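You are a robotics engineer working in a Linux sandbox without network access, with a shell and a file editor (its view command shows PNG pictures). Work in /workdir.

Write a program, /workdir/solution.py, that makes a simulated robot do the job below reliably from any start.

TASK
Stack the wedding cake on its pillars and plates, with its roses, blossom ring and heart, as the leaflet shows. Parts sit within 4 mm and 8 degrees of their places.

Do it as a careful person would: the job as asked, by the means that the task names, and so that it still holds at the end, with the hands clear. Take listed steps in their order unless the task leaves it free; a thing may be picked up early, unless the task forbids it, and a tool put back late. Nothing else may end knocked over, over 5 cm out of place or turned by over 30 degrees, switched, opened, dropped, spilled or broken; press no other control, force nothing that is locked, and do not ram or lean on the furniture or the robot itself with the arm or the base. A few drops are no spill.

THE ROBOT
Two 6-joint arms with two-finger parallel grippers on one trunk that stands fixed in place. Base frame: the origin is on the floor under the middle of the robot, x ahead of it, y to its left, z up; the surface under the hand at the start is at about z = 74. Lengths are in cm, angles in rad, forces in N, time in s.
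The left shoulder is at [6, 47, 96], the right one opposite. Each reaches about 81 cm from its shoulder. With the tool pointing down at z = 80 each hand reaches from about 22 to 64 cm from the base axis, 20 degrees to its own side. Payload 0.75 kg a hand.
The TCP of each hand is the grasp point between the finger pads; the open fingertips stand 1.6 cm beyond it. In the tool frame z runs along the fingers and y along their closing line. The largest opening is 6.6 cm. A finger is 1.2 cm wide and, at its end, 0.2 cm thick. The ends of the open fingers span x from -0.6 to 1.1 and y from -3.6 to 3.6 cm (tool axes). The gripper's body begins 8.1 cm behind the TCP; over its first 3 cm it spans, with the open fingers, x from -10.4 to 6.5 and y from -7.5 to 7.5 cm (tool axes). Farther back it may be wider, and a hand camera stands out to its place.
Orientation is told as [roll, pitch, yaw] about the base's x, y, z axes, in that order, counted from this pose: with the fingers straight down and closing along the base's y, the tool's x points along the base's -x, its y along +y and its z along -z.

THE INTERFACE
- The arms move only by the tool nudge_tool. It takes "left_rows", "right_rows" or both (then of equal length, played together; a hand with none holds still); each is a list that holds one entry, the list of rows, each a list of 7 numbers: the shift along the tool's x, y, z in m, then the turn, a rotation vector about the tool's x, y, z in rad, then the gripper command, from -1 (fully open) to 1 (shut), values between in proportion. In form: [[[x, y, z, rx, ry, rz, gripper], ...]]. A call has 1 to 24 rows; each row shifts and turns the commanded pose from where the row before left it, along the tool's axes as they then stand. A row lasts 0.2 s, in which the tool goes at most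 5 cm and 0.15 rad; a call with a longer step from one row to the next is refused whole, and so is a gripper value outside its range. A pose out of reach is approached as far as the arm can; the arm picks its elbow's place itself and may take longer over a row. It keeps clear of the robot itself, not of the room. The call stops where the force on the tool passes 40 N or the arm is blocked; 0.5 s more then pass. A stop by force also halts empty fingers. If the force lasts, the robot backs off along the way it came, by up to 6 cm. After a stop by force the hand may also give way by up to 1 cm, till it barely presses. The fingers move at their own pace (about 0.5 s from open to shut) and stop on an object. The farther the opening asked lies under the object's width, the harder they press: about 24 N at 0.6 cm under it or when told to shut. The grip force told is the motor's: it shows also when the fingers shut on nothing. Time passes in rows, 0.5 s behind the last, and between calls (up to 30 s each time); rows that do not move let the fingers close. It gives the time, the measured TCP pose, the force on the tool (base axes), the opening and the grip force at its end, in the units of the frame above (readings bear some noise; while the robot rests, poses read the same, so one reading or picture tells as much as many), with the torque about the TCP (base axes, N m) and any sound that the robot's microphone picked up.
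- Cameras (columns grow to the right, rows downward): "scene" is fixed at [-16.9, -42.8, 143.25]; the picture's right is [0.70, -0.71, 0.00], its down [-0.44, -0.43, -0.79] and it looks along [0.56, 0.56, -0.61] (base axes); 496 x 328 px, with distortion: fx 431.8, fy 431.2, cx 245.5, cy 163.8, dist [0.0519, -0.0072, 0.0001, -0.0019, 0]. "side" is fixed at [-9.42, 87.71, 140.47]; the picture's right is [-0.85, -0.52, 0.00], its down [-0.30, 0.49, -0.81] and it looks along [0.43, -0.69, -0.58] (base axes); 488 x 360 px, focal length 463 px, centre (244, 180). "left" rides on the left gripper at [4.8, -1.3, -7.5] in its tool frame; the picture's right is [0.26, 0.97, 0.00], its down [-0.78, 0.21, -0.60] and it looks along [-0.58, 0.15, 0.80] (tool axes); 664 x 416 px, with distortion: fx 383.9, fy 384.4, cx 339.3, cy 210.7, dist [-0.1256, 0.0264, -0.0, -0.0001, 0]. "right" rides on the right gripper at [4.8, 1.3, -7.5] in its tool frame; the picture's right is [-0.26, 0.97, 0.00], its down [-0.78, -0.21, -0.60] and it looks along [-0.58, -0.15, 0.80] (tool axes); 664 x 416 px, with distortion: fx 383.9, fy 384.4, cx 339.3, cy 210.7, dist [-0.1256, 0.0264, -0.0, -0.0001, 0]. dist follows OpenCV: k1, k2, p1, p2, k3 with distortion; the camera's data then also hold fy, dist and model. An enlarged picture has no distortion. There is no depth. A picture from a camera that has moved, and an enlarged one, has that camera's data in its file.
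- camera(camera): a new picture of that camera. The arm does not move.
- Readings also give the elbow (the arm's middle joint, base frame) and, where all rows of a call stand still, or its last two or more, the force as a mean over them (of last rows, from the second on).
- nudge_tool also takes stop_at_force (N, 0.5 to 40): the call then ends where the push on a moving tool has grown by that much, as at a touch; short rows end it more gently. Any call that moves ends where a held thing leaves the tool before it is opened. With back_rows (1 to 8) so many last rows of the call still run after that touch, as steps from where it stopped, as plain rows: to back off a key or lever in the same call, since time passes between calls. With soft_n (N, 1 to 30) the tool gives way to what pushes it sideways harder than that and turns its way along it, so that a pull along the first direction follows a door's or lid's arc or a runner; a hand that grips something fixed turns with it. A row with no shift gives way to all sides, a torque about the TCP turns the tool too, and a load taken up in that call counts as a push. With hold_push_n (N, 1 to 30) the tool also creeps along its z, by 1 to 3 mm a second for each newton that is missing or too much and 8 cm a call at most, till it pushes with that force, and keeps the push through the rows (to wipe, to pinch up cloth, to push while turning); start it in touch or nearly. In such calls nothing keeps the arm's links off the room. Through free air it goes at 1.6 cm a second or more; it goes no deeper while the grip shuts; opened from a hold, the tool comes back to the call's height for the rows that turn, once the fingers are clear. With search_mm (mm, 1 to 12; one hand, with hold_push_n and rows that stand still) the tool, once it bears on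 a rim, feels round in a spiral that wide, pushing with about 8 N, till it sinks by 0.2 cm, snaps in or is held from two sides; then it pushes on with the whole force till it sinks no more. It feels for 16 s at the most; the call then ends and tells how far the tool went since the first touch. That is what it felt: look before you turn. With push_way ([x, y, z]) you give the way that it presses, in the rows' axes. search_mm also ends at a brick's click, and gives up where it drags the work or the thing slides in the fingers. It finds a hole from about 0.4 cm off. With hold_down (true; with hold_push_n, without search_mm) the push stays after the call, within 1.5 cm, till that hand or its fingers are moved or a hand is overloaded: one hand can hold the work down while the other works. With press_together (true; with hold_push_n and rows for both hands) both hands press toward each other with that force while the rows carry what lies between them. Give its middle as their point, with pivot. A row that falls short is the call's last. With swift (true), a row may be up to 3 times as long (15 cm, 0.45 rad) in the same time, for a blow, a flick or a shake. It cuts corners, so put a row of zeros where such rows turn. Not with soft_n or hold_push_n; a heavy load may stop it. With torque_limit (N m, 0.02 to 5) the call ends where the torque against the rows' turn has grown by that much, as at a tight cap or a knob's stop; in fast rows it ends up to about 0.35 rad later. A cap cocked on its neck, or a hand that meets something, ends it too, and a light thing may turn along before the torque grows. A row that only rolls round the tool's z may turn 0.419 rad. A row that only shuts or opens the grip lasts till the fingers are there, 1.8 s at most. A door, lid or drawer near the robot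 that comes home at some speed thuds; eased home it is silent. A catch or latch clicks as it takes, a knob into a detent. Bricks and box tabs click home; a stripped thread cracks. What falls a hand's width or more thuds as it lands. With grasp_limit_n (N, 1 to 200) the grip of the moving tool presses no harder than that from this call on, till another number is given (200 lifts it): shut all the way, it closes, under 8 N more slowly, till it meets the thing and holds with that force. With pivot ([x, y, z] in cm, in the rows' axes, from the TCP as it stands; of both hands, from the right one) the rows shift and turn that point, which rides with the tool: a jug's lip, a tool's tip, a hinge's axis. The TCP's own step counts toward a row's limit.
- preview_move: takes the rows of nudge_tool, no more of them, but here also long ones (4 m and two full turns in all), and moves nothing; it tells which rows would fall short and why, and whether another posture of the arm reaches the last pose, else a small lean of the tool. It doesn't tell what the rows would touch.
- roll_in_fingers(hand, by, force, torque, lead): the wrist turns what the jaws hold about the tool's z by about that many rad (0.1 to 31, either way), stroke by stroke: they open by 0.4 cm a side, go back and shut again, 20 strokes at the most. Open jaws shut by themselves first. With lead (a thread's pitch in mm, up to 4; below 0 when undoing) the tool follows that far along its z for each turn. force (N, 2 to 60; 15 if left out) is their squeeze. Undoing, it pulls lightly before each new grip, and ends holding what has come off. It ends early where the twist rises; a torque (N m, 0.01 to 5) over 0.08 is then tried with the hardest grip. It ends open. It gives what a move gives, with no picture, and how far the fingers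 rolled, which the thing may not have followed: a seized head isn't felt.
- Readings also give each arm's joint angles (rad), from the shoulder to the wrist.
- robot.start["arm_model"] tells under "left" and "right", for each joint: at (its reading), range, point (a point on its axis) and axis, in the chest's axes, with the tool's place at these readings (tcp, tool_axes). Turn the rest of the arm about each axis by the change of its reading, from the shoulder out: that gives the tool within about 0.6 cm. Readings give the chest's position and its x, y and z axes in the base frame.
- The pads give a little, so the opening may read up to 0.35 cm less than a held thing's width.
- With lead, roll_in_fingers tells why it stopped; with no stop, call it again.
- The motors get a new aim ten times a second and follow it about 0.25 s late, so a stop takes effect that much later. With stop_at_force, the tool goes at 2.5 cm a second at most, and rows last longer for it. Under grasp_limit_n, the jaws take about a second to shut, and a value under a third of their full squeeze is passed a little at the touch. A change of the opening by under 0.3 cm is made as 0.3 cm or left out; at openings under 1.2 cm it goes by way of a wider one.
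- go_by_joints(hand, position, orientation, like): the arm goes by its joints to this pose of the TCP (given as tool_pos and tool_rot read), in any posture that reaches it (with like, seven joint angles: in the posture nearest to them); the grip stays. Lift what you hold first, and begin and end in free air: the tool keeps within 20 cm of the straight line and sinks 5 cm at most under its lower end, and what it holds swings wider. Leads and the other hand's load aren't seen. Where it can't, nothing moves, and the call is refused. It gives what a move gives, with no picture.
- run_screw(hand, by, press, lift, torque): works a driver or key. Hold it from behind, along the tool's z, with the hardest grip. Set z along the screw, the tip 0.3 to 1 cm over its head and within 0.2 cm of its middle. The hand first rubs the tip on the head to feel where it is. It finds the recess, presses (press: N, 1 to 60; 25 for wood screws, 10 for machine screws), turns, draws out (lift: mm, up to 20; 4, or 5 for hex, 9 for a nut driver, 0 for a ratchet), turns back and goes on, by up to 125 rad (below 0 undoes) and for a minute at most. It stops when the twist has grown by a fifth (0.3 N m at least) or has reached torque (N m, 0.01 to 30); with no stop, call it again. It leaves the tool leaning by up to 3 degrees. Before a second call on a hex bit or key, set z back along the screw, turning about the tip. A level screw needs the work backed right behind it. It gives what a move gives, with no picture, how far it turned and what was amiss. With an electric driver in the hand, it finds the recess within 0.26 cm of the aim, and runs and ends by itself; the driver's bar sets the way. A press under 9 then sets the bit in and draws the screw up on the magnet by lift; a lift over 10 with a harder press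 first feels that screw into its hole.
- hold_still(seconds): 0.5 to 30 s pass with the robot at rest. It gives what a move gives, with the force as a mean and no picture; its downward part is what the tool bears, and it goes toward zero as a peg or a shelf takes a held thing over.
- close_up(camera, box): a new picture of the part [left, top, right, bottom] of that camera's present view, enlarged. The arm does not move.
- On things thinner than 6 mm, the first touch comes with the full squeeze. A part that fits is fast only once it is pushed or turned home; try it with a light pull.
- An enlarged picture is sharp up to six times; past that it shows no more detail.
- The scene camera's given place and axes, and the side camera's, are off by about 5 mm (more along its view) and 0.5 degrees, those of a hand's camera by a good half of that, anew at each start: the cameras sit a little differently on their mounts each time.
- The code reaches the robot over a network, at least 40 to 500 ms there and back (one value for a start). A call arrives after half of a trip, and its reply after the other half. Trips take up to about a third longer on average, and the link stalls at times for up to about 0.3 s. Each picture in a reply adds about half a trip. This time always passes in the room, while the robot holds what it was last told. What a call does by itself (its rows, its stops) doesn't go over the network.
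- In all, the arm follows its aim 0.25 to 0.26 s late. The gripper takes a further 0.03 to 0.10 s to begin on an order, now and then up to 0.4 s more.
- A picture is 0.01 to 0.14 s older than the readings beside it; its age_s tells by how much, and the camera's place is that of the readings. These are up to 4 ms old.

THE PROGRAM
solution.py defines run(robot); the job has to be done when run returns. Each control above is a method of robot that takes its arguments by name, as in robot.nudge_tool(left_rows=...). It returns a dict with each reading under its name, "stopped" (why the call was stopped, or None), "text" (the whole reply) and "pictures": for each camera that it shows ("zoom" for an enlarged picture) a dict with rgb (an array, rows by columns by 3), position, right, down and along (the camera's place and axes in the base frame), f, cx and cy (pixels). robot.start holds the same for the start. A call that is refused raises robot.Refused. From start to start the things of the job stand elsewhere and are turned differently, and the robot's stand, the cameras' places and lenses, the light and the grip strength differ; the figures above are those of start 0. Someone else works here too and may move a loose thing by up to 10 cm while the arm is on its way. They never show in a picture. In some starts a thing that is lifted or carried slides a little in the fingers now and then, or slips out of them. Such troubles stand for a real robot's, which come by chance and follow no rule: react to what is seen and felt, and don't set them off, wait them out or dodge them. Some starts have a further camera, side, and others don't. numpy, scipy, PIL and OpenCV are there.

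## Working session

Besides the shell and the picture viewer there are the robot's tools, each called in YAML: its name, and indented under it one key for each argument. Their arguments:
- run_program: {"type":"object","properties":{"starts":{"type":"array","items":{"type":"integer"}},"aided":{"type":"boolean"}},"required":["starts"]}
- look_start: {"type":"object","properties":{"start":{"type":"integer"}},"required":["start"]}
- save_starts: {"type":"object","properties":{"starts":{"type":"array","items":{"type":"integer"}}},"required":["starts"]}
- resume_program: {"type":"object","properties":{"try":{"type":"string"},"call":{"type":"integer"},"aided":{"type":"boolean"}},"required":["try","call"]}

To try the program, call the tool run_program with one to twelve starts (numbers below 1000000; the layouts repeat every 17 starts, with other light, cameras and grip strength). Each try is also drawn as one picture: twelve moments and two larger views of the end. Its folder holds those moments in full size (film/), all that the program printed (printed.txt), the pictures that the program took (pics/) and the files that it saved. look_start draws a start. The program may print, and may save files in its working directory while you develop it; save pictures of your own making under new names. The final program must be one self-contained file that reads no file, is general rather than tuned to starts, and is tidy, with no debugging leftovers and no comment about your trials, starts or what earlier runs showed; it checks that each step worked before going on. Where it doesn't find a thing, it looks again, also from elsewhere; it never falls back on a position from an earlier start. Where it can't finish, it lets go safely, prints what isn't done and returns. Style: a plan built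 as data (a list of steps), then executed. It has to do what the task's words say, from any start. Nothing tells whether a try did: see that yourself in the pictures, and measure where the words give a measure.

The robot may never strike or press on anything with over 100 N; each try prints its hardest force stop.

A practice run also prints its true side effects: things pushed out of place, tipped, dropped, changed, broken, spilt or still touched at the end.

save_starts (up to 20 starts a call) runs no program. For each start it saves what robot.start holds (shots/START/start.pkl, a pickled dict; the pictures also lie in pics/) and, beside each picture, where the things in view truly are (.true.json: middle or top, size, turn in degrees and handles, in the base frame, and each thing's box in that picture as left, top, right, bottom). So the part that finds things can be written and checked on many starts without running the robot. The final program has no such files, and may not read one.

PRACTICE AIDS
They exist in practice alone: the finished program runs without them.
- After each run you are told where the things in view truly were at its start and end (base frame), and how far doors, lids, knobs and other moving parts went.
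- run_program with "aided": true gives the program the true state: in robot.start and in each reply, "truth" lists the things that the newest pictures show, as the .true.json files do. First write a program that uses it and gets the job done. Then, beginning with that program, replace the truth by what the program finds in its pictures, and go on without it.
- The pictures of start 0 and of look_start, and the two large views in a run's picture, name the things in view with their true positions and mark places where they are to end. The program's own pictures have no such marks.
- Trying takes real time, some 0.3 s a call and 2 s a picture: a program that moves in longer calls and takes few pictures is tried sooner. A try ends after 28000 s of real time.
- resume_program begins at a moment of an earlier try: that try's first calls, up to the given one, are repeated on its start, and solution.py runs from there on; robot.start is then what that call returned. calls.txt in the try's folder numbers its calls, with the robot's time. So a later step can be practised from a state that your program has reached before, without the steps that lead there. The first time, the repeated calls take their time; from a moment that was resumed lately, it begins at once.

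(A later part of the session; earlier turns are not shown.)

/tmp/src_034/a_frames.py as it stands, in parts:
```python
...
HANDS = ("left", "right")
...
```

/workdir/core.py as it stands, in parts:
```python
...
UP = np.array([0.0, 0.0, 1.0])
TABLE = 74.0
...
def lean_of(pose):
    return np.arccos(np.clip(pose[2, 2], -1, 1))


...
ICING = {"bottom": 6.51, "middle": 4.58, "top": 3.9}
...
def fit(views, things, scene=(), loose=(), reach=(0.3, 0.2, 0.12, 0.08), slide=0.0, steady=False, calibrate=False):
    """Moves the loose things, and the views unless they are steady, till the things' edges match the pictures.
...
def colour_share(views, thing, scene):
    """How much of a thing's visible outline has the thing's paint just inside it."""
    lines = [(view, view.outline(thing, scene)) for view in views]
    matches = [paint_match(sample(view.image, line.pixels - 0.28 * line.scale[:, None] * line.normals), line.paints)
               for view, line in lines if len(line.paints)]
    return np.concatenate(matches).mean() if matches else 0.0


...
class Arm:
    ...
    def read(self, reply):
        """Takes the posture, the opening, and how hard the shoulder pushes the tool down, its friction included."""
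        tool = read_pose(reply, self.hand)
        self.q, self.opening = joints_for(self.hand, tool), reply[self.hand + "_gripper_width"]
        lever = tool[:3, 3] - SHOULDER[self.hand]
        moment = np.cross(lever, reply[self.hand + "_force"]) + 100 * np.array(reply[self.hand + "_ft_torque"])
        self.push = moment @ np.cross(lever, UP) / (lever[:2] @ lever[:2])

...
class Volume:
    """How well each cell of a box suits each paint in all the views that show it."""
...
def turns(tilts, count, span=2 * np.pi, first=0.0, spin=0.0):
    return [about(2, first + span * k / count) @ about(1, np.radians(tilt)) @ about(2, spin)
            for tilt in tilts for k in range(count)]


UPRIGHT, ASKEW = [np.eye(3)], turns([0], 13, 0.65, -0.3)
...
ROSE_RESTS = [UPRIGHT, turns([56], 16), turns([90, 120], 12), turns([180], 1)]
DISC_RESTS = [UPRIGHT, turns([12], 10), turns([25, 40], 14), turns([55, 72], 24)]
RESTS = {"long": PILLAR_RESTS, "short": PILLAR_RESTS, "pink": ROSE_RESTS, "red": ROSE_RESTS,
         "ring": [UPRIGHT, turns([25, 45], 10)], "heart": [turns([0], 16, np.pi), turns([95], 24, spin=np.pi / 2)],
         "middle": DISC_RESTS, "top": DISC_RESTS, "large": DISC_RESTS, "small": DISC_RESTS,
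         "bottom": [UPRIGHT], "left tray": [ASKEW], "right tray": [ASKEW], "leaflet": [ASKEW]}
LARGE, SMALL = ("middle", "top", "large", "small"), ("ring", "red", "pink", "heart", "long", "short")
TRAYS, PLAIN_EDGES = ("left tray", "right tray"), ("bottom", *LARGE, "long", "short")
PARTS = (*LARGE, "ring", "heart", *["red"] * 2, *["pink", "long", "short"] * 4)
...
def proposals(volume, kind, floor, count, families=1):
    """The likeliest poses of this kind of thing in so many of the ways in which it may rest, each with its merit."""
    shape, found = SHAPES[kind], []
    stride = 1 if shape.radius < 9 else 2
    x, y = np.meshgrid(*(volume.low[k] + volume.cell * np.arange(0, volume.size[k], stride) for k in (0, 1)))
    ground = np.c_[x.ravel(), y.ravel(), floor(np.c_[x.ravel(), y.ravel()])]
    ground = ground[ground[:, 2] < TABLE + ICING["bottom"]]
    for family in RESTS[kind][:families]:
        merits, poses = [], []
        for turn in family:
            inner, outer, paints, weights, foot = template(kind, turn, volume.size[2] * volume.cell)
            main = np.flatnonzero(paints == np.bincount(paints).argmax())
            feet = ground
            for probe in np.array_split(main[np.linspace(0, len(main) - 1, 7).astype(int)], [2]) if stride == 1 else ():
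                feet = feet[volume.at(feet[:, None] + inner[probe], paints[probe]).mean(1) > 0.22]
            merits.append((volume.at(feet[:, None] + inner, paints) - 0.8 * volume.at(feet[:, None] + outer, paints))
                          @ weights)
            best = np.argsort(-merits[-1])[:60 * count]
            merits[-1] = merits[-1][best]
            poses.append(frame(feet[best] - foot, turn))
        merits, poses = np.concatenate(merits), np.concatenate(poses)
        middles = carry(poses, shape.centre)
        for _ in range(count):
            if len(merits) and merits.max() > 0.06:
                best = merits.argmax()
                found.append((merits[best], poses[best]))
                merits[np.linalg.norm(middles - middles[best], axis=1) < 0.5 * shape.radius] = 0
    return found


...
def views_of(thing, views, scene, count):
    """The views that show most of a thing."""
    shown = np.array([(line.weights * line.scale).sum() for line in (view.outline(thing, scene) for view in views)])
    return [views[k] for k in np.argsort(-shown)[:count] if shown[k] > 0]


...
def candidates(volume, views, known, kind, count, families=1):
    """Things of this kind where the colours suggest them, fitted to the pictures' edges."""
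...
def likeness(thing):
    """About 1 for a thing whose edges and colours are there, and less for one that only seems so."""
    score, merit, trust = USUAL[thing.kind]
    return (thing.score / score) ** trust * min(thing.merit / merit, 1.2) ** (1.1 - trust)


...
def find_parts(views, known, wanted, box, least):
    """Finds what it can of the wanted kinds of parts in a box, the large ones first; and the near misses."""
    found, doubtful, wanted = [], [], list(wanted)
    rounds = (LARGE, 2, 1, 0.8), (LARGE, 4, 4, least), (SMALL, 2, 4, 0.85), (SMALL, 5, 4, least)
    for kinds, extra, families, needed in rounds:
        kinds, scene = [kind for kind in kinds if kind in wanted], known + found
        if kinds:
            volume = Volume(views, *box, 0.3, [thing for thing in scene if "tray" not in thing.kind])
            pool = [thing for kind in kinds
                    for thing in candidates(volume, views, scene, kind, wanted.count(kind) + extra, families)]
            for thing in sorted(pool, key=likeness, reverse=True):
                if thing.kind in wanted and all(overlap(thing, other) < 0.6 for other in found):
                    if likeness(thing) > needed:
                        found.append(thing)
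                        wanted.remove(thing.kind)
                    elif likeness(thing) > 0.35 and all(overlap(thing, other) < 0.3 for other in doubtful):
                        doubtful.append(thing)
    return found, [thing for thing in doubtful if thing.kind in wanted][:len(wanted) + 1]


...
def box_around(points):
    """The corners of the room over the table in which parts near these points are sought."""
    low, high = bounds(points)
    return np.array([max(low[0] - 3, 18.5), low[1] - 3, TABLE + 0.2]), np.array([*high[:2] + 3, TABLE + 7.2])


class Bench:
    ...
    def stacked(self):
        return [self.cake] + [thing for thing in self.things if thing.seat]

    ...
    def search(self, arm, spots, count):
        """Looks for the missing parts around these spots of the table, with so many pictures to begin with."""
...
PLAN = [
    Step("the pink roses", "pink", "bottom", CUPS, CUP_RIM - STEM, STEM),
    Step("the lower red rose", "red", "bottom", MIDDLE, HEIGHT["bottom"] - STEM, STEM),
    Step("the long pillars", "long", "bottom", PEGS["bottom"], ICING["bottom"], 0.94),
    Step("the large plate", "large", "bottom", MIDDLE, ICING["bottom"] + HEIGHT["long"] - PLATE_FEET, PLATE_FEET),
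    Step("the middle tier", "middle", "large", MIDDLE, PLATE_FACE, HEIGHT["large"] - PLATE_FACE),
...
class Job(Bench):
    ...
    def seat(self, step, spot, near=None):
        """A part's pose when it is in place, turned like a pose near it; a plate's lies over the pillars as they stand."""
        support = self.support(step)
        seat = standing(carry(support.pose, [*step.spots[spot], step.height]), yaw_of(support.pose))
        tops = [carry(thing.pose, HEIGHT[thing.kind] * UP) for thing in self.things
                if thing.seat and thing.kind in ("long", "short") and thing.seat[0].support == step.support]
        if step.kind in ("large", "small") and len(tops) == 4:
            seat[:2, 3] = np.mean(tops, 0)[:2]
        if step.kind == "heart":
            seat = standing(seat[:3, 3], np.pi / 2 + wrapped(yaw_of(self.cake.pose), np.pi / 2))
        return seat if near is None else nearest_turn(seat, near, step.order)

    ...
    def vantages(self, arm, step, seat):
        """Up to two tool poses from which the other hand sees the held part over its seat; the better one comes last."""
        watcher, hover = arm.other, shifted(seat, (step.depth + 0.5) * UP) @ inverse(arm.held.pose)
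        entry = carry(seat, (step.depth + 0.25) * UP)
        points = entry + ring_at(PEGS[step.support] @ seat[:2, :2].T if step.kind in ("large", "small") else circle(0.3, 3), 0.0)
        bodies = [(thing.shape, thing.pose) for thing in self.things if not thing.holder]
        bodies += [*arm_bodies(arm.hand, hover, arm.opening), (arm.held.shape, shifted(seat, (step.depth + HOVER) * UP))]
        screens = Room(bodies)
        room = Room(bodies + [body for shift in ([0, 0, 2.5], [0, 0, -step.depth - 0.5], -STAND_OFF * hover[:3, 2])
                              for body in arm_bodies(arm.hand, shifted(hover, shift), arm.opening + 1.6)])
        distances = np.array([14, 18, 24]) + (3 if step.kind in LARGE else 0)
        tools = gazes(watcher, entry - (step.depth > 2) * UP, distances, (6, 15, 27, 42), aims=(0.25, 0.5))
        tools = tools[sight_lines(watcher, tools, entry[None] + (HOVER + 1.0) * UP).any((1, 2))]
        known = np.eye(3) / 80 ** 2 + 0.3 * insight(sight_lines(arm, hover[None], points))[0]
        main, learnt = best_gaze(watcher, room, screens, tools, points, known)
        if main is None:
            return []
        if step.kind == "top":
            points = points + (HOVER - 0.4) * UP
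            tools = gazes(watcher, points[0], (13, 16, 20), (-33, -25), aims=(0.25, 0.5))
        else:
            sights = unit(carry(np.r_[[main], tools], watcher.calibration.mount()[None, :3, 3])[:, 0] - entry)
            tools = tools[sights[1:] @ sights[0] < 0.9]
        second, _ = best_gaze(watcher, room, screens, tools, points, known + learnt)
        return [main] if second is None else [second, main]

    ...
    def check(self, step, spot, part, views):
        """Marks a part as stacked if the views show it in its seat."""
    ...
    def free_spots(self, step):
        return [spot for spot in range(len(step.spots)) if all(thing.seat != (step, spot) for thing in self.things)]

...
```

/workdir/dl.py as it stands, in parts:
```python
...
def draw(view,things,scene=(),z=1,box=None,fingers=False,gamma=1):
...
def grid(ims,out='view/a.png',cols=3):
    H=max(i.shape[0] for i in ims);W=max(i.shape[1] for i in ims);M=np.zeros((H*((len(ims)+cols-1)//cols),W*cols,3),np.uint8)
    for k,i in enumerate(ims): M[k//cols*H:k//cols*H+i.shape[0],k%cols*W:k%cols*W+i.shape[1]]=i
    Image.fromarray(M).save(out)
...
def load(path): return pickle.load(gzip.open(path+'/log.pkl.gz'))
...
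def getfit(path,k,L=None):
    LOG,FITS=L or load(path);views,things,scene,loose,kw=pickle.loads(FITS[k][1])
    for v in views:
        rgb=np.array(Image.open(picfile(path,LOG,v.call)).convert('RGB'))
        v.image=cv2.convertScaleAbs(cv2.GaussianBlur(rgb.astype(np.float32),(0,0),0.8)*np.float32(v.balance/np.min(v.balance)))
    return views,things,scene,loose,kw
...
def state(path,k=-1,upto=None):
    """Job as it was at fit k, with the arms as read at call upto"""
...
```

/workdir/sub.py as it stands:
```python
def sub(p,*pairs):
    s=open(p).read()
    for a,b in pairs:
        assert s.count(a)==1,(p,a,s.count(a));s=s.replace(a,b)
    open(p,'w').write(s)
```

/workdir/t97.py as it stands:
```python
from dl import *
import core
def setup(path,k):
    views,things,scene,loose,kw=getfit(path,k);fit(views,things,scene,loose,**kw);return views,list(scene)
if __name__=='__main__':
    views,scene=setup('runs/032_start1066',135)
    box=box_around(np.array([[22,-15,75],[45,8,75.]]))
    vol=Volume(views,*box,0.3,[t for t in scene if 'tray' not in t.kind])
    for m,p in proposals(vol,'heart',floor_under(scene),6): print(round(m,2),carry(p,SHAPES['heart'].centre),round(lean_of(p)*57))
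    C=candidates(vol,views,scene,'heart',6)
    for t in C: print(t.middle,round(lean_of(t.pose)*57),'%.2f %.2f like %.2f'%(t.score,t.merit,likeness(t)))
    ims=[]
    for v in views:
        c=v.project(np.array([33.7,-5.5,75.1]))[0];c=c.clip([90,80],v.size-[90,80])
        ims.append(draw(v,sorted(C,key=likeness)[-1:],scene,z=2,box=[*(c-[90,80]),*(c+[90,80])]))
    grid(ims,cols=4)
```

View /workdir/view/b.png

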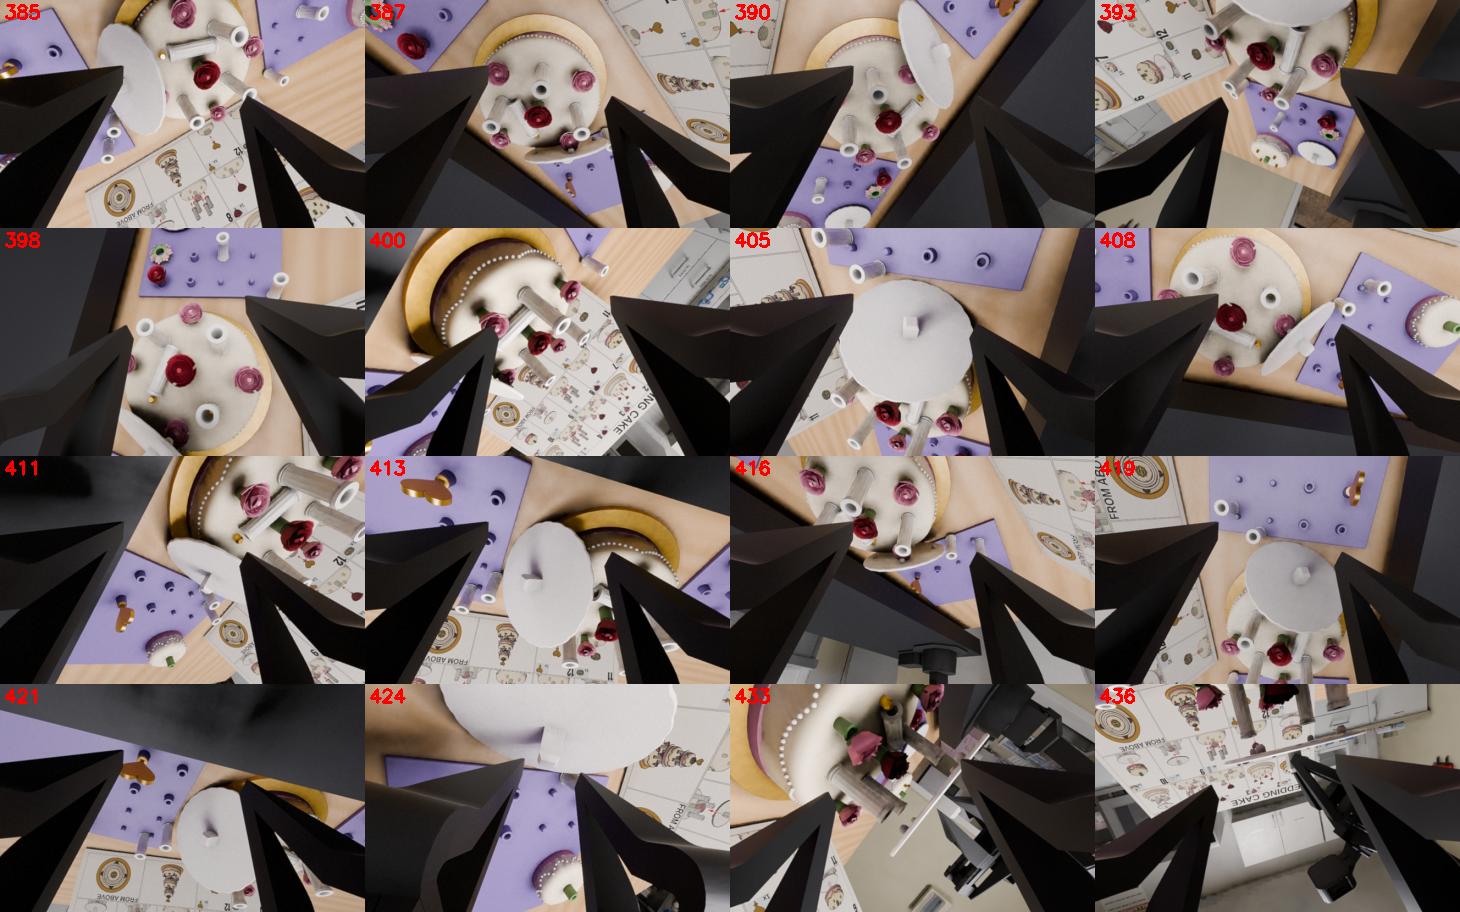

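View /workdir/view/a.png

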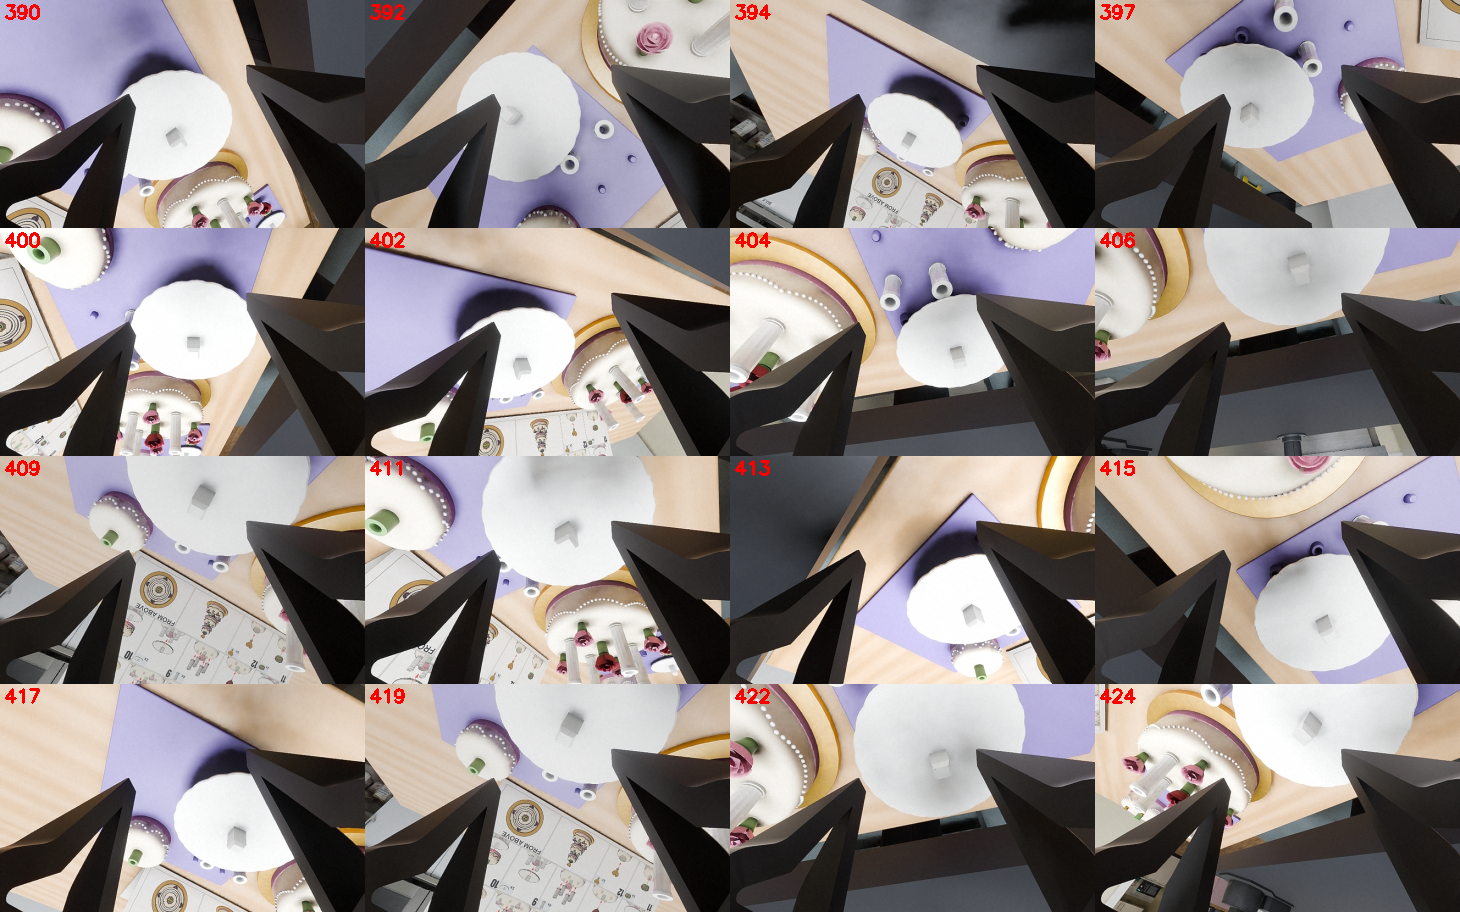

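```bash
cd /workdir && sed -n 75,135p src/a_frames.py; grep -n "def fit_from" -A16 src/d_vision.py; grep -n "def colour_share" -A22 src/*.py; grep -h "fit#" runs/033_start1070/notes.txt | awk '$1>386 && $1<480' | cut -c1-90;  for s in 1065 1066 1075; do echo $s; grep -A8 "INJECT drop small" runs/033_start$s/notes.txt | grep "fit#\|FOUND" | cut -c1-110; done; python - <<'E'
from dl import *
L,_=load('runs/033_start1075')
print([r['left_gripper_width'] for n,k,r in L if 'left_rows' in k and k['left_rows'][0][-1][6]==1 and r['left_gripper_width']<0.7])
L,_=load('runs/033_start1072')
print([r[h+'_gripper_width'] for n,k,r in L for h in HANDS if h+'_rows' in k and k[h+'_rows'][0][-1][6]==1 and r[h+'_gripper_width']<0.7])
E
```

```text
    moved = pose.copy()
    moved[..., :3, 3] += shift
    return moved


def twisted(pose, twist):
    """Shifts a pose by twist[:3] and turns it about its own origin by twist[3:]."""
    return frame(pose[:3, 3] + twist[:3], cv2.Rodrigues(np.array(twist[3:], float))[0] @ pose[:3, :3])


def twist_between(start, end):
    turn = Rotation.from_matrix(end[:3, :3] @ start[:3, :3].T).as_rotvec()
    return np.r_[end[:3, 3] - start[:3, 3], turn]


def apart(one, two):
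    """How unlike two poses are, in cm, with a turn counted at the length of a hand."""
    return np.linalg.norm(twist_between(one, two) * [1, 1, 1, 12, 12, 12])


def yaw_of(pose):
    return np.arctan2(pose[1, 0] - pose[0, 1], pose[0, 0] + pose[1, 1])


def lean_of(pose):
    return np.arccos(np.clip(pose[2, 2], -1, 1))


def wrapped(angle, period=2 * np.pi):
    return (angle + period / 2) % period - period / 2


def circle(radius, count, phase=0.0):
    angles = phase + 2 * np.pi * np.arange(count) / count
    return radius * np.c_[np.cos(angles), np.sin(angles)]


# ---------------------------------------------------------------- kinematics

SHOULDER = {"left": np.array([6.0, 47.0, 96.0]), "right": np.array([6.0, -47.0, 96.0])}
SIDE = {"left": 1, "right": -1}
UPPER_ARM, FOREARM, WRIST_TO_TCP = np.array([5.955, 0.0, 30.0]), 30.0, 19.97
JOINT_LOW = np.array([-3.054, -1.815, 0.035, -3.054, -1.833, -3.054])
JOINT_HIGH = np.array([3.054, 1.222, 3.107, 3.054, 2.199, 3.054])
FLANGE_TO_TOOL = np.array([[0, 0, 1.0], [0, 1, 0], [-1, 0, 0]])
FINGERS_DOWN = np.diag([-1.0, 1.0, -1.0])


def chain(hand, q):
    """The tool's pose, and each joint's axis and a point on it."""
    sign = -SIDE[hand]
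    waist = about(2, sign * q[0])
    upper = waist @ about(1, q[1])
    fore = upper @ about(1, q[2] - np.pi / 2)
    rolled = fore @ about(0, sign * q[3])
    bent = rolled @ about(1, q[4])
    elbow = SHOULDER[hand] + upper @ UPPER_ARM
    wrist = elbow + fore[:, 0] * FOREARM
    tool = frame(wrist + bent[:, 0] * WRIST_TO_TCP, bent @ about(0, sign * q[5]) @ FLANGE_TO_TOOL)
    axes = np.array([sign * UP, waist[:, 1], waist[:, 1], sign * fore[:, 0], rolled[:, 1], sign * bent[:, 0]])
    return tool, axes, np.array([SHOULDER[hand], SHOULDER[hand], elbow, wrist, wrist, wrist])
332:def fit_from(guesses, views, thing, scene, info, **options):
333-    """Fits a thing from each of these poses and keeps the best result, an earlier one if they are nearly alike."""
334-    results = []
335-    for guess in guesses:
336-        thing.pose = guess
337-        fit(views, [thing], scene, [thing.expect(info)], steady=True, **options)
338-        results.append((thing.score * (1 if results else 1.04), thing.score, thing.pose))
339-    _, thing.score, thing.pose = max(results, key=lambda result: result[0])
340-
341-
342-def colour_share(views, thing, scene):
343-    """How much of a thing's visible outline has the thing's paint just inside it."""
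344-    lines = [(view, view.outline(thing, scene)) for view in views]
345-    matches = [paint_match(sample(view.image, line.pixels - 0.28 * line.scale[:, None] * line.normals), line.paints)
346-               for view, line in lines if len(line.paints)]
347-    return np.concatenate(matches).mean() if matches else 0.0
src/d_vision.py:342:def colour_share(views, thing, scene):
src/d_vision.py-343-    """How much of a thing's visible outline has the thing's paint just inside it."""
src/d_vision.py-344-    lines = [(view, view.outline(thing, scene)) for view in views]
src/d_vision.py-345-    matches = [paint_match(sample(view.image, line.pixels - 0.28 * line.scale[:, None] * line.normals), line.paints)
src/d_vision.py-346-               for view, line in lines if len(line.paints)]
src/d_vision.py-347-    return np.concatenate(matches).mean() if matches else 0.0
405    fit#65 7 bot 0.49/157 lef 0.43/11 rig 0.51/104 sma 0.56/20 top 0.52/31 rin 0.56/6 s
477    fit#66 18 bot 0.46/302 lon 0.62/29 moved [ 0.44  0.19 -0.31 -0.07 -0.13 -0.37] slac
477    fit#67 18 bot 0.45/303 lef 0.53/265 rig 0.62/250 moved [ 0.23 -0.29 -0.05 -0.01  0.
1065
787    fit#116 7 bot 0.43/229 lef 0.41/82 rig 0.31/15 mid 0.42/10 rin 0.07/71 lar 0.64/31 moved [ 0.1  -0.17 -
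863    fit#117 18 bot 0.62/219 moved [ 0.1  -0.17 -0.07 -0.   -0.02 -0.02] slack [ 1.06  0.12 -0.73  0.06  0.2
863    fit#118 18 bot 0.61/220 lef 0.68/234 rig 0.63/234 moved [-0.96 -0.33 -0.05 -0.01 -0.01 -0.23] slack [ 0
929    fit#119 10 bot 0.67/8 lef 0.63/108 rig 0.20/5 sma 0.34/19 moved [ 0.01 -0.    0.04  4.71  2.7  10.83] s
966    fit#120 10 bot 0.52/46 lef 0.31/14 rig 0.55/110 top 0.61/146 moved [ 0.01 -0.    0.04  4.71  2.7  10.83
1066
697    fit#107 6 bot 0.41/75 mid 0.47/50 lar 0.60/28 moved [ 0.78 -0.34  0.1  -0.05 -0.09 -0.08] slack [-1.29 
697    fit#108 6 bot 0.42/74 mid 0.50/38 lar 0.59/26 sma 0.13/136 moved [ 0.24  1.93 -0.32  1.32  0.35  3.83] 
717    fit#109 7 bot 0.31/271 lef 0.67/67 rig 0.31/50 top 0.50/25 mid 0.50/48 rin 0.59/12 lar 0.51/50 moved [ 
780    fit#110 18 bot 0.45/309 moved [ 0.51 -0.36  0.09  0.14 -0.04 -0.11] slack [ 0.43 -0.6  -0.05 -0.01  0.0
780    fit#111 18 bot 0.45/310 lef 0.67/208 rig 0.67/255 moved [-1.56 -0.84  0.01  0.04 -0.1  -0.16] slack [ 2
1075
715    fit#117 7 bot 0.31/270 lef 0.55/84 rig 0.37/44 top 0.51/27 mid 0.56/52 rin 0.66/63 lar 0.59/46 moved [-
739 FOUND [('large', array([32.96,  9.69, 85.94]), 0), ('small', array([26.16, 25.32, 76.52]), 25)] missing []
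744    fit#118 1 sma 0.32/19 moved [ 0.05 -0.17  0.03 -0.02 -0.07  0.44] slack [-0.    0.01 -0.2   0.    0.01 
766    fit#119 7 bot 0.31/197 lef 0.56/93 rig 0.54/14 mid 0.53/5 rin 0.71/84 lar 0.59/17 moved [-0.35 -0.5  -0
789 FOUND [('large', array([32.96,  9.69, 85.94]), 0), ('small', array([26.14, 25.32, 76.57]), 26)] missing []
[0.0, 0.0, 0.0, 0.0, 0.0, 0.0, 0.0, 0.0, 0.0, 0.0, 0.0, 0.0]
[0.5, 0.5, 0.5, 0.5, 0.5, 0.5, 0.5, 0.5]
```

```bash
cd /workdir && cat > /tmp/e.py <<'E'
from sub import sub
sub('src/g_find.py',
('''DISC_RESTS = [UPRIGHT, turns([12], 10), turns([25, 40], 14), turns([55, 72], 24)]
''','''TIER_RESTS = [UPRIGHT, turns([12], 10), turns([25, 40], 14), turns([55, 72], 24)]
PLATE_RESTS = [*TIER_RESTS, turns([150, 161], 14)]
'''),
('''"middle": DISC_RESTS, "top": DISC_RESTS, "large": DISC_RESTS, "small": DISC_RESTS,''','''"middle": TIER_RESTS, "top": TIER_RESTS, "large": PLATE_RESTS, "small": PLATE_RESTS,'''),
('''TRAYS, PLAIN_EDGES = ("left tray", "right tray"), ("bottom", *LARGE, "long", "short")''',
 '''TRAYS, PLATES, PLAIN_EDGES = ("left tray", "right tray"), ("large", "small"), ("bottom", *LARGE, "long", "short")'''),
('''    ground = ground[ground[:, 2] < TABLE + ICING["bottom"]]
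''','''    ground = ground[ground[:, 2] < TABLE + ICING["bottom"]]
    if kind in PLATES and families > 1:  # it may lie on other parts
        ground = np.vstack([ground + height * UP for height in (0, 2, 4)])
'''),
('(LARGE, 4, 4, least)','(LARGE, 4, 5, least)'))
sub('src/j_job.py',('''if step.kind in ("large", "small") and len(tops)''','''if step.kind in PLATES and len(tops)'''),
('''if step.kind in ("large", "small") else circle''','''if step.kind in PLATES else circle'''))
E
PYTHONPATH=$PYTHONPATH:. python /tmp/e.py && sh mk.sh dev_job.py && cat > t100.py <<'E'
from dl import *
from t97 import setup
import core,time
ims=[]
for path,k,kind,c in (('033_start1070',65,'large',(33,-11)),('033_start1075',117,'small',(29,20)),('033_start1066',110,'small',(45,58)),('033_start1065',118,'small',(38,27)),('032_start1070',66,'large',(33,-5)),('033_start1075',63,'large',(31,0))):
    views,scene=setup('runs/'+path,k);scene=[t for t in scene if t.kind!=kind]
    box=box_around(np.array([[c[0]-11,c[1]-11,75],[c[0]+11,c[1]+11,75.]]))
    vol=Volume(views,*box,0.3,[t for t in scene if 'tray' not in t.kind])
    t0=time.time();C=sorted(candidates(vol,views,scene,kind,5,5),key=likeness,reverse=True);print(path,len(views),'%.1fs'%(time.time()-t0))
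    for t in C[:4]: print('  ',t.middle,round(lean_of(t.pose)*57.3),'%.2f %.2f like %.2f'%(t.score,t.merit,likeness(t)))
    if C: ims+=[draw(v,C[:1],scene,z=0.5) for v in views_of(C[0],views,scene,4)]
grid(ims,cols=4)
E
python t100.py
```

```text
033_start1070 7 6.4s
   [ 33.32 -11.7   80.85] 4 0.62 0.43 like 1.08
   [ 33.32 -11.7   80.85] 4 0.62 0.39 like 1.05
   [ 33.31 -11.7   80.86] 4 0.62 0.39 like 1.04
   [ 33.23 -11.65  79.26] 176 0.37 0.40 like 0.70
033_start1075 7 4.5s
   [26.15 25.27 76.54] 154 0.51 0.47 like 0.93
   [25.47 25.29 77.93] 26 0.39 0.46 like 0.74
   [25.47 25.29 77.93] 27 0.41 0.33 like 0.69
   [25.55 25.29 77.83] 25 0.37 0.26 like 0.59
033_start1066 18 3.3s
   [49.46 63.9  75.83] 155 0.53 0.46 like 0.95
   [50.1  63.88 77.26] 25 0.34 0.40 like 0.64
   [50.1  63.89 77.26] 25 0.34 0.22 like 0.53
   [50.54 67.99 75.75] 154 0.17 0.18 like 0.29
033_start1065 18 6.0s
   [38.14 27.15 76.69] 153 0.62 0.42 like 1.04
   [38.75 27.46 78.09] 27 0.35 0.44 like 0.66
   [38.38 27.33 77.31] 17 0.20 0.32 like 0.39
   [37.97 27.57 76.55] 9 0.18 0.29 like 0.35
032_start1070 7 4.7s
   [32.63 -4.72 78.71] 23 0.68 0.42 like 1.14
   [32.6  -4.81 78.7 ] 22 0.51 0.32 like 0.85
   [32.36 -5.31 77.27] 157 0.38 0.37 like 0.70
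   [35.39 -7.17 85.26] 54 0.14 0.29 like 0.30
033_start1075 7 3.0s
   [30.47 -0.26 80.7 ] 59 0.63 0.33 like 1.01
   [30.61  0.72 80.82] 46 0.18 0.22 like 0.33
   [35.02 -0.15 82.67] 52 0.10 0.23 like 0.20
   [29.87 -1.   84.07] 73 0.09 0.26 like 0.19
```

View /workdir/view/a.png

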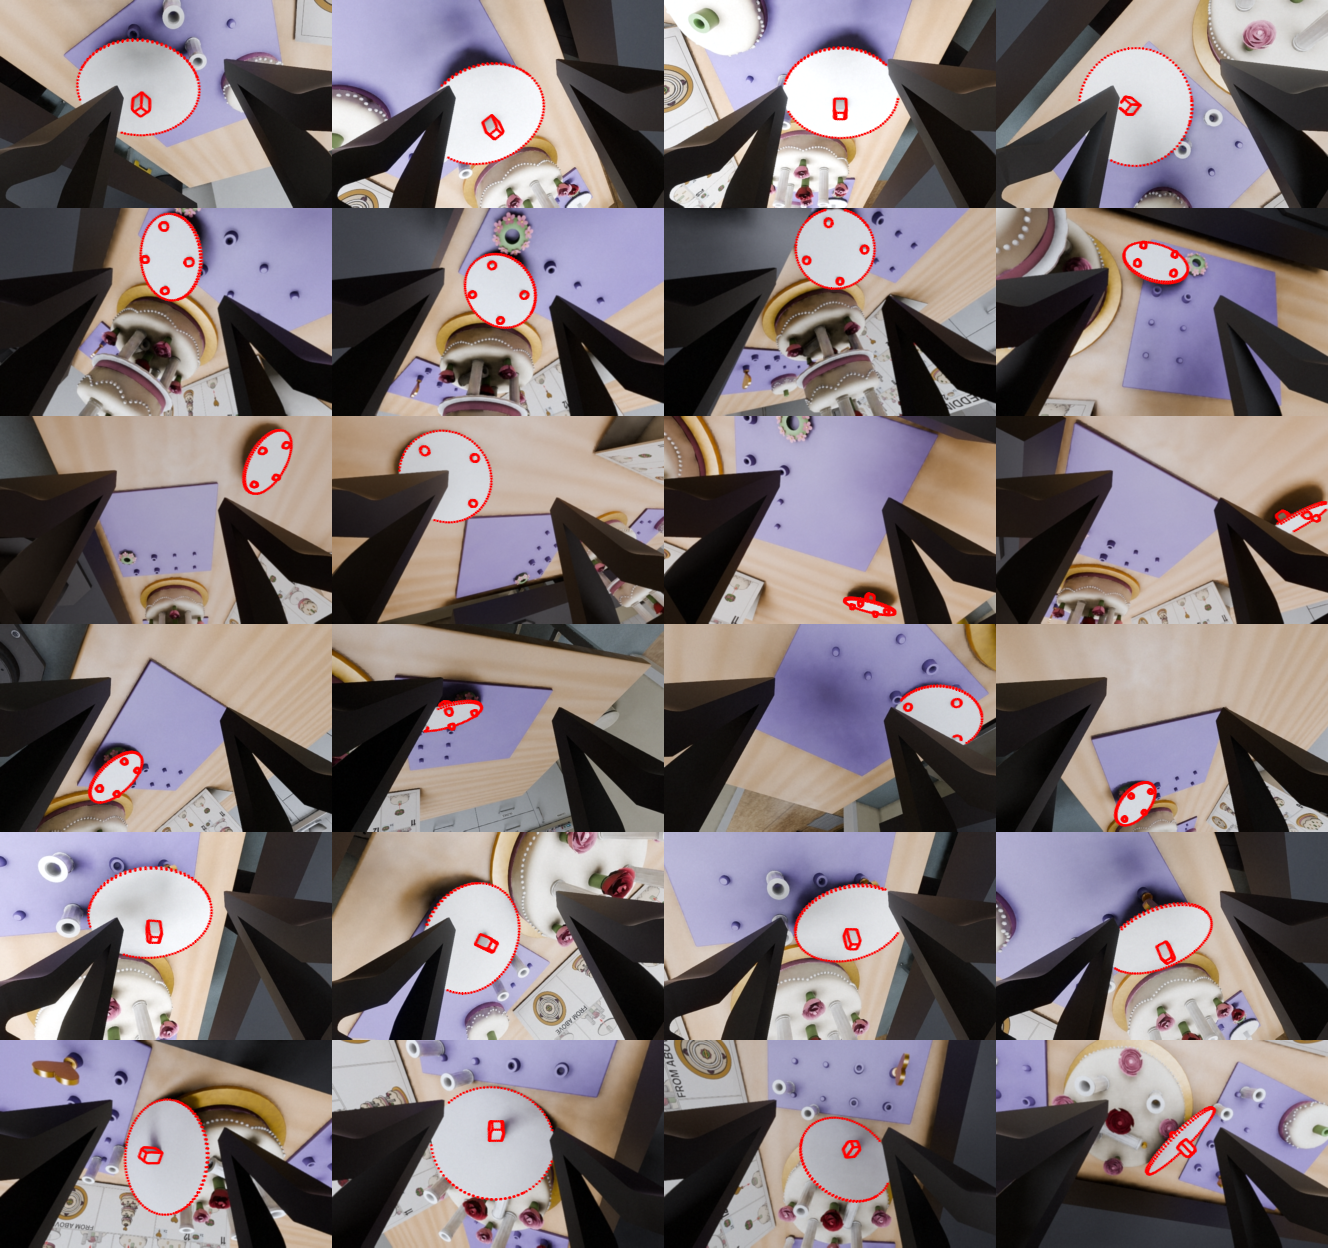

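```bash
cd /workdir && grep -n "def tool_turn" -A6 src/a_frames.py; cat > t101.py <<'E'
# false alarms of an inspection on the views of earlier ON CAKE looks
from dl import *
import glob,re
for f in sorted(glob.glob('runs/03[123]_*/notes.txt')+glob.glob('runs/02[3789]_*/notes.txt'))[int(sys.argv[1])::2]:
    T=open(f).read().split('\n');path=f[:-10];n=0
    for i,l in enumerate(T):
        if 'ON CAKE' in l and n<3:
            m=next((re.search(r'fit#(\d+)',x) for x in T[i:i+4] if 'fit#' in x),None)
            if not m: continue
            n+=1;k=int(m.group(1))
            try:
                J=state(path,k,int(l.split()[0]));views,things,scene,loose,kw=getfit(path,k);fit(views,things,scene,loose,**kw)
            except Exception as e: print(path,'ERR',e);continue
            J.things=scene;J.cake=scene[0]
            for t in scene:
                if t.seat: t.seat=([s for s in PLAN if s.name==t.seat[0]][0],t.seat[1])
            step=next(s for s in PLAN if J.free_spots(s));o=[]
            for part in J.stacked()[1:]:
                if step.support in (part.kind,part.seat[0].support):
                    p=part.pose
                    try: J.check(*part.seat,part,views);r=''
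                    except Lost: r='!!LOST';
                    o.append('%s%s %.2f/%.2f'%(r,part.kind[:3],part.score,colour_share(views,part,scene)));part.pose=p
            print(path[5:],k,step.kind,len(views),' '.join(o),flush=True)
E
(timeout 560 python t101.py 0 > /tmp/a0.txt 2>&1 &  timeout 560 python t101.py 1 > /tmp/a1.txt 2>&1; wait); cat /tmp/a0.txt /tmp/a1.txt | cut -c1-220
```

```text
156:def tool_turn(heading, tilt, roll=0.0):
157-    """Fingers tilted from straight down toward the heading; at roll 0 the camera is underneath."""
158-    return about(2, heading) @ about(1, -np.asarray(tilt)) @ FINGERS_DOWN @ about(2, roll)
159-
160-
161-def read_pose(reply, hand):
162-    return frame(reply[hand + "_tool_pos"],
023_start34 3 pink 6 
023_start34 11 pink 6 
023_start34 39 red 6 pin 0.36/0.85 pin 0.45/0.92 pin 0.34/0.87 pin 0.40/0.84
023_start36 37 long 6 pin 0.38/0.86 red 0.42/0.93 pin 0.49/0.84 pin 0.45/0.90 pin 0.52/0.91
023_start38 127 ring 6 top 0.40/0.69
023_start38 131 ring 6 top 0.39/0.69
023_start38 135 ring 6 top 0.40/0.71
023_start46 7 pink 6 
023_start46 11 pink 6 
023_start46 36 pink 6 pin 0.36/0.76 pin 0.42/0.84 pin 0.32/0.77
027_start80 134 ring 6 !!LOSTtop 0.31/0.69
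027_start80 138 ring 6 !!LOSTtop 0.31/0.71
027_start80 143 ring 6 !!LOSTtop 0.31/0.68
027_start82 86 red 6 mid 0.55/0.66
028_start86 140 heart 6 !!LOSTtop 0.31/0.54 !!LOSTrin 0.32/0.40
028_start90 143 ring 6 top 0.46/0.75
032_start1066 138 heart 6 top 0.59/0.86 !!LOSTrin 0.34/0.38
032_start1066 143 heart 6 top 0.57/0.84 !!LOSTrin 0.26/0.29
032_start1066 148 heart 6 top 0.55/0.84 !!LOSTrin 0.32/0.39
032_start1070 69 large 6 pin 0.42/0.89 pin 0.33/0.85 lon 0.68/1.00 lon 0.68/1.00 lon 0.66/1.00 lon 0.71/1.00 red 0.50/0.95 pin 0.36/0.89 pin 0.44/0.91
032_start1070 75 large 6 pin 0.42/0.88 pin 0.27/0.81 lon 0.68/0.99 lon 0.68/1.00 lon 0.67/1.00 lon 0.71/1.00 red 0.47/0.95 pin 0.36/0.89 pin 0.45/0.91
032_start1070 81 large 6 pin 0.44/0.88 pin 0.32/0.84 lon 0.65/1.00 lon 0.69/1.00 lon 0.66/1.00 lon 0.71/1.00 red 0.50/0.94 pin 0.37/0.90 pin 0.47/0.91
033_start1070 68 large 6 pin 0.41/0.85 pin 0.39/0.88 lon 0.67/0.99 lon 0.71/1.00 lon 0.73/1.00 lon 0.69/1.00 red 0.43/0.92 pin 0.38/0.89 pin 0.40/0.92
033_start1070 74 large 6 pin 0.44/0.86 pin 0.40/0.90 lon 0.67/0.99 lon 0.72/1.00 lon 0.72/1.00 lon 0.69/1.00 red 0.35/0.90 pin 0.40/0.88 pin 0.40/0.92
033_start1070 80 large 6 pin 0.44/0.86 pin 0.42/0.90 lon 0.69/0.99 lon 0.73/1.00 lon 0.73/1.00 lon 0.70/1.00 red 0.43/0.93 pin 0.37/0.89 pin 0.39/0.91
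033_start1072 112 small 6 mid 0.53/0.70 red 0.43/0.97 sho 0.66/1.00 sho 0.64/0.99 sho 0.68/1.00 sho 0.68/0.99
033_start1072 157 heart 6 !!LOSTtop 0.32/0.61 !!LOSTrin 0.28/0.33
033_start1074 65 large 6 pin 0.42/0.94 lon 0.68/1.00 lon 0.64/1.00 pin 0.41/0.89 lon 0.69/1.00 red 0.38/0.90 lon 0.63/1.00 !!LOSTpin 0.09/0.29 pin 0.45/0.94
033_start1074 115 short 6 !!LOSTmid 0.36/0.58 red 0.37/0.86 sho 0.64/1.00 sho 0.64/0.99 sho 0.70/1.00
023_start35 7 pink 6 
023_start35 35 red 6 pin 0.34/0.69 pin 0.30/0.74 pin 0.35/0.80 pin 0.38/0.71
023_start35 41 long 6 pin 0.25/0.65 pin 0.25/0.68 pin 0.33/0.81 pin 0.19/0.58 red 0.29/0.65
023_start37 34 red 6 pin 0.42/0.91 pin 0.44/0.87 pin 0.47/0.94 pin 0.49/0.92
023_start37 89 short 6 mid 0.67/0.80 red 0.41/0.95
023_start37 93 short 6 mid 0.68/0.80 red 0.43/0.94
023_start42 92 middle 6 !!LOSTlar 0.17/0.84
023_start42 97 middle 6 !!LOSTlar 0.17/0.85
023_start42 101 middle 6 !!LOSTlar 0.16/0.88
023_start48 35 red 6 pin 0.41/0.83 pin 0.43/0.90 pin 0.47/0.89 pin 0.41/0.80
028_start87 147 ring 6 top 0.44/0.75
028_start89 133 heart 6 !!LOSTtop 0.30/0.56 rin 0.47/0.58
031_start1055 149 heart 6 !!LOSTtop 0.30/0.57 rin 0.39/0.44
033_start1066 107 small 6 mid 0.45/0.69 red 0.41/0.88 sho 0.71/0.97 sho 0.68/0.99 sho 0.70/1.00 sho 0.70/0.99
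033_start1075 61 large 6 red 0.45/0.94 pin 0.33/0.87 lon 0.63/1.00 lon 0.68/1.00 lon 0.63/1.00 !!LOSTlon 0.17/0.95 pin 0.37/0.86 !!LOSTpin 0.13/0.32 pin 0.37/0.87
```

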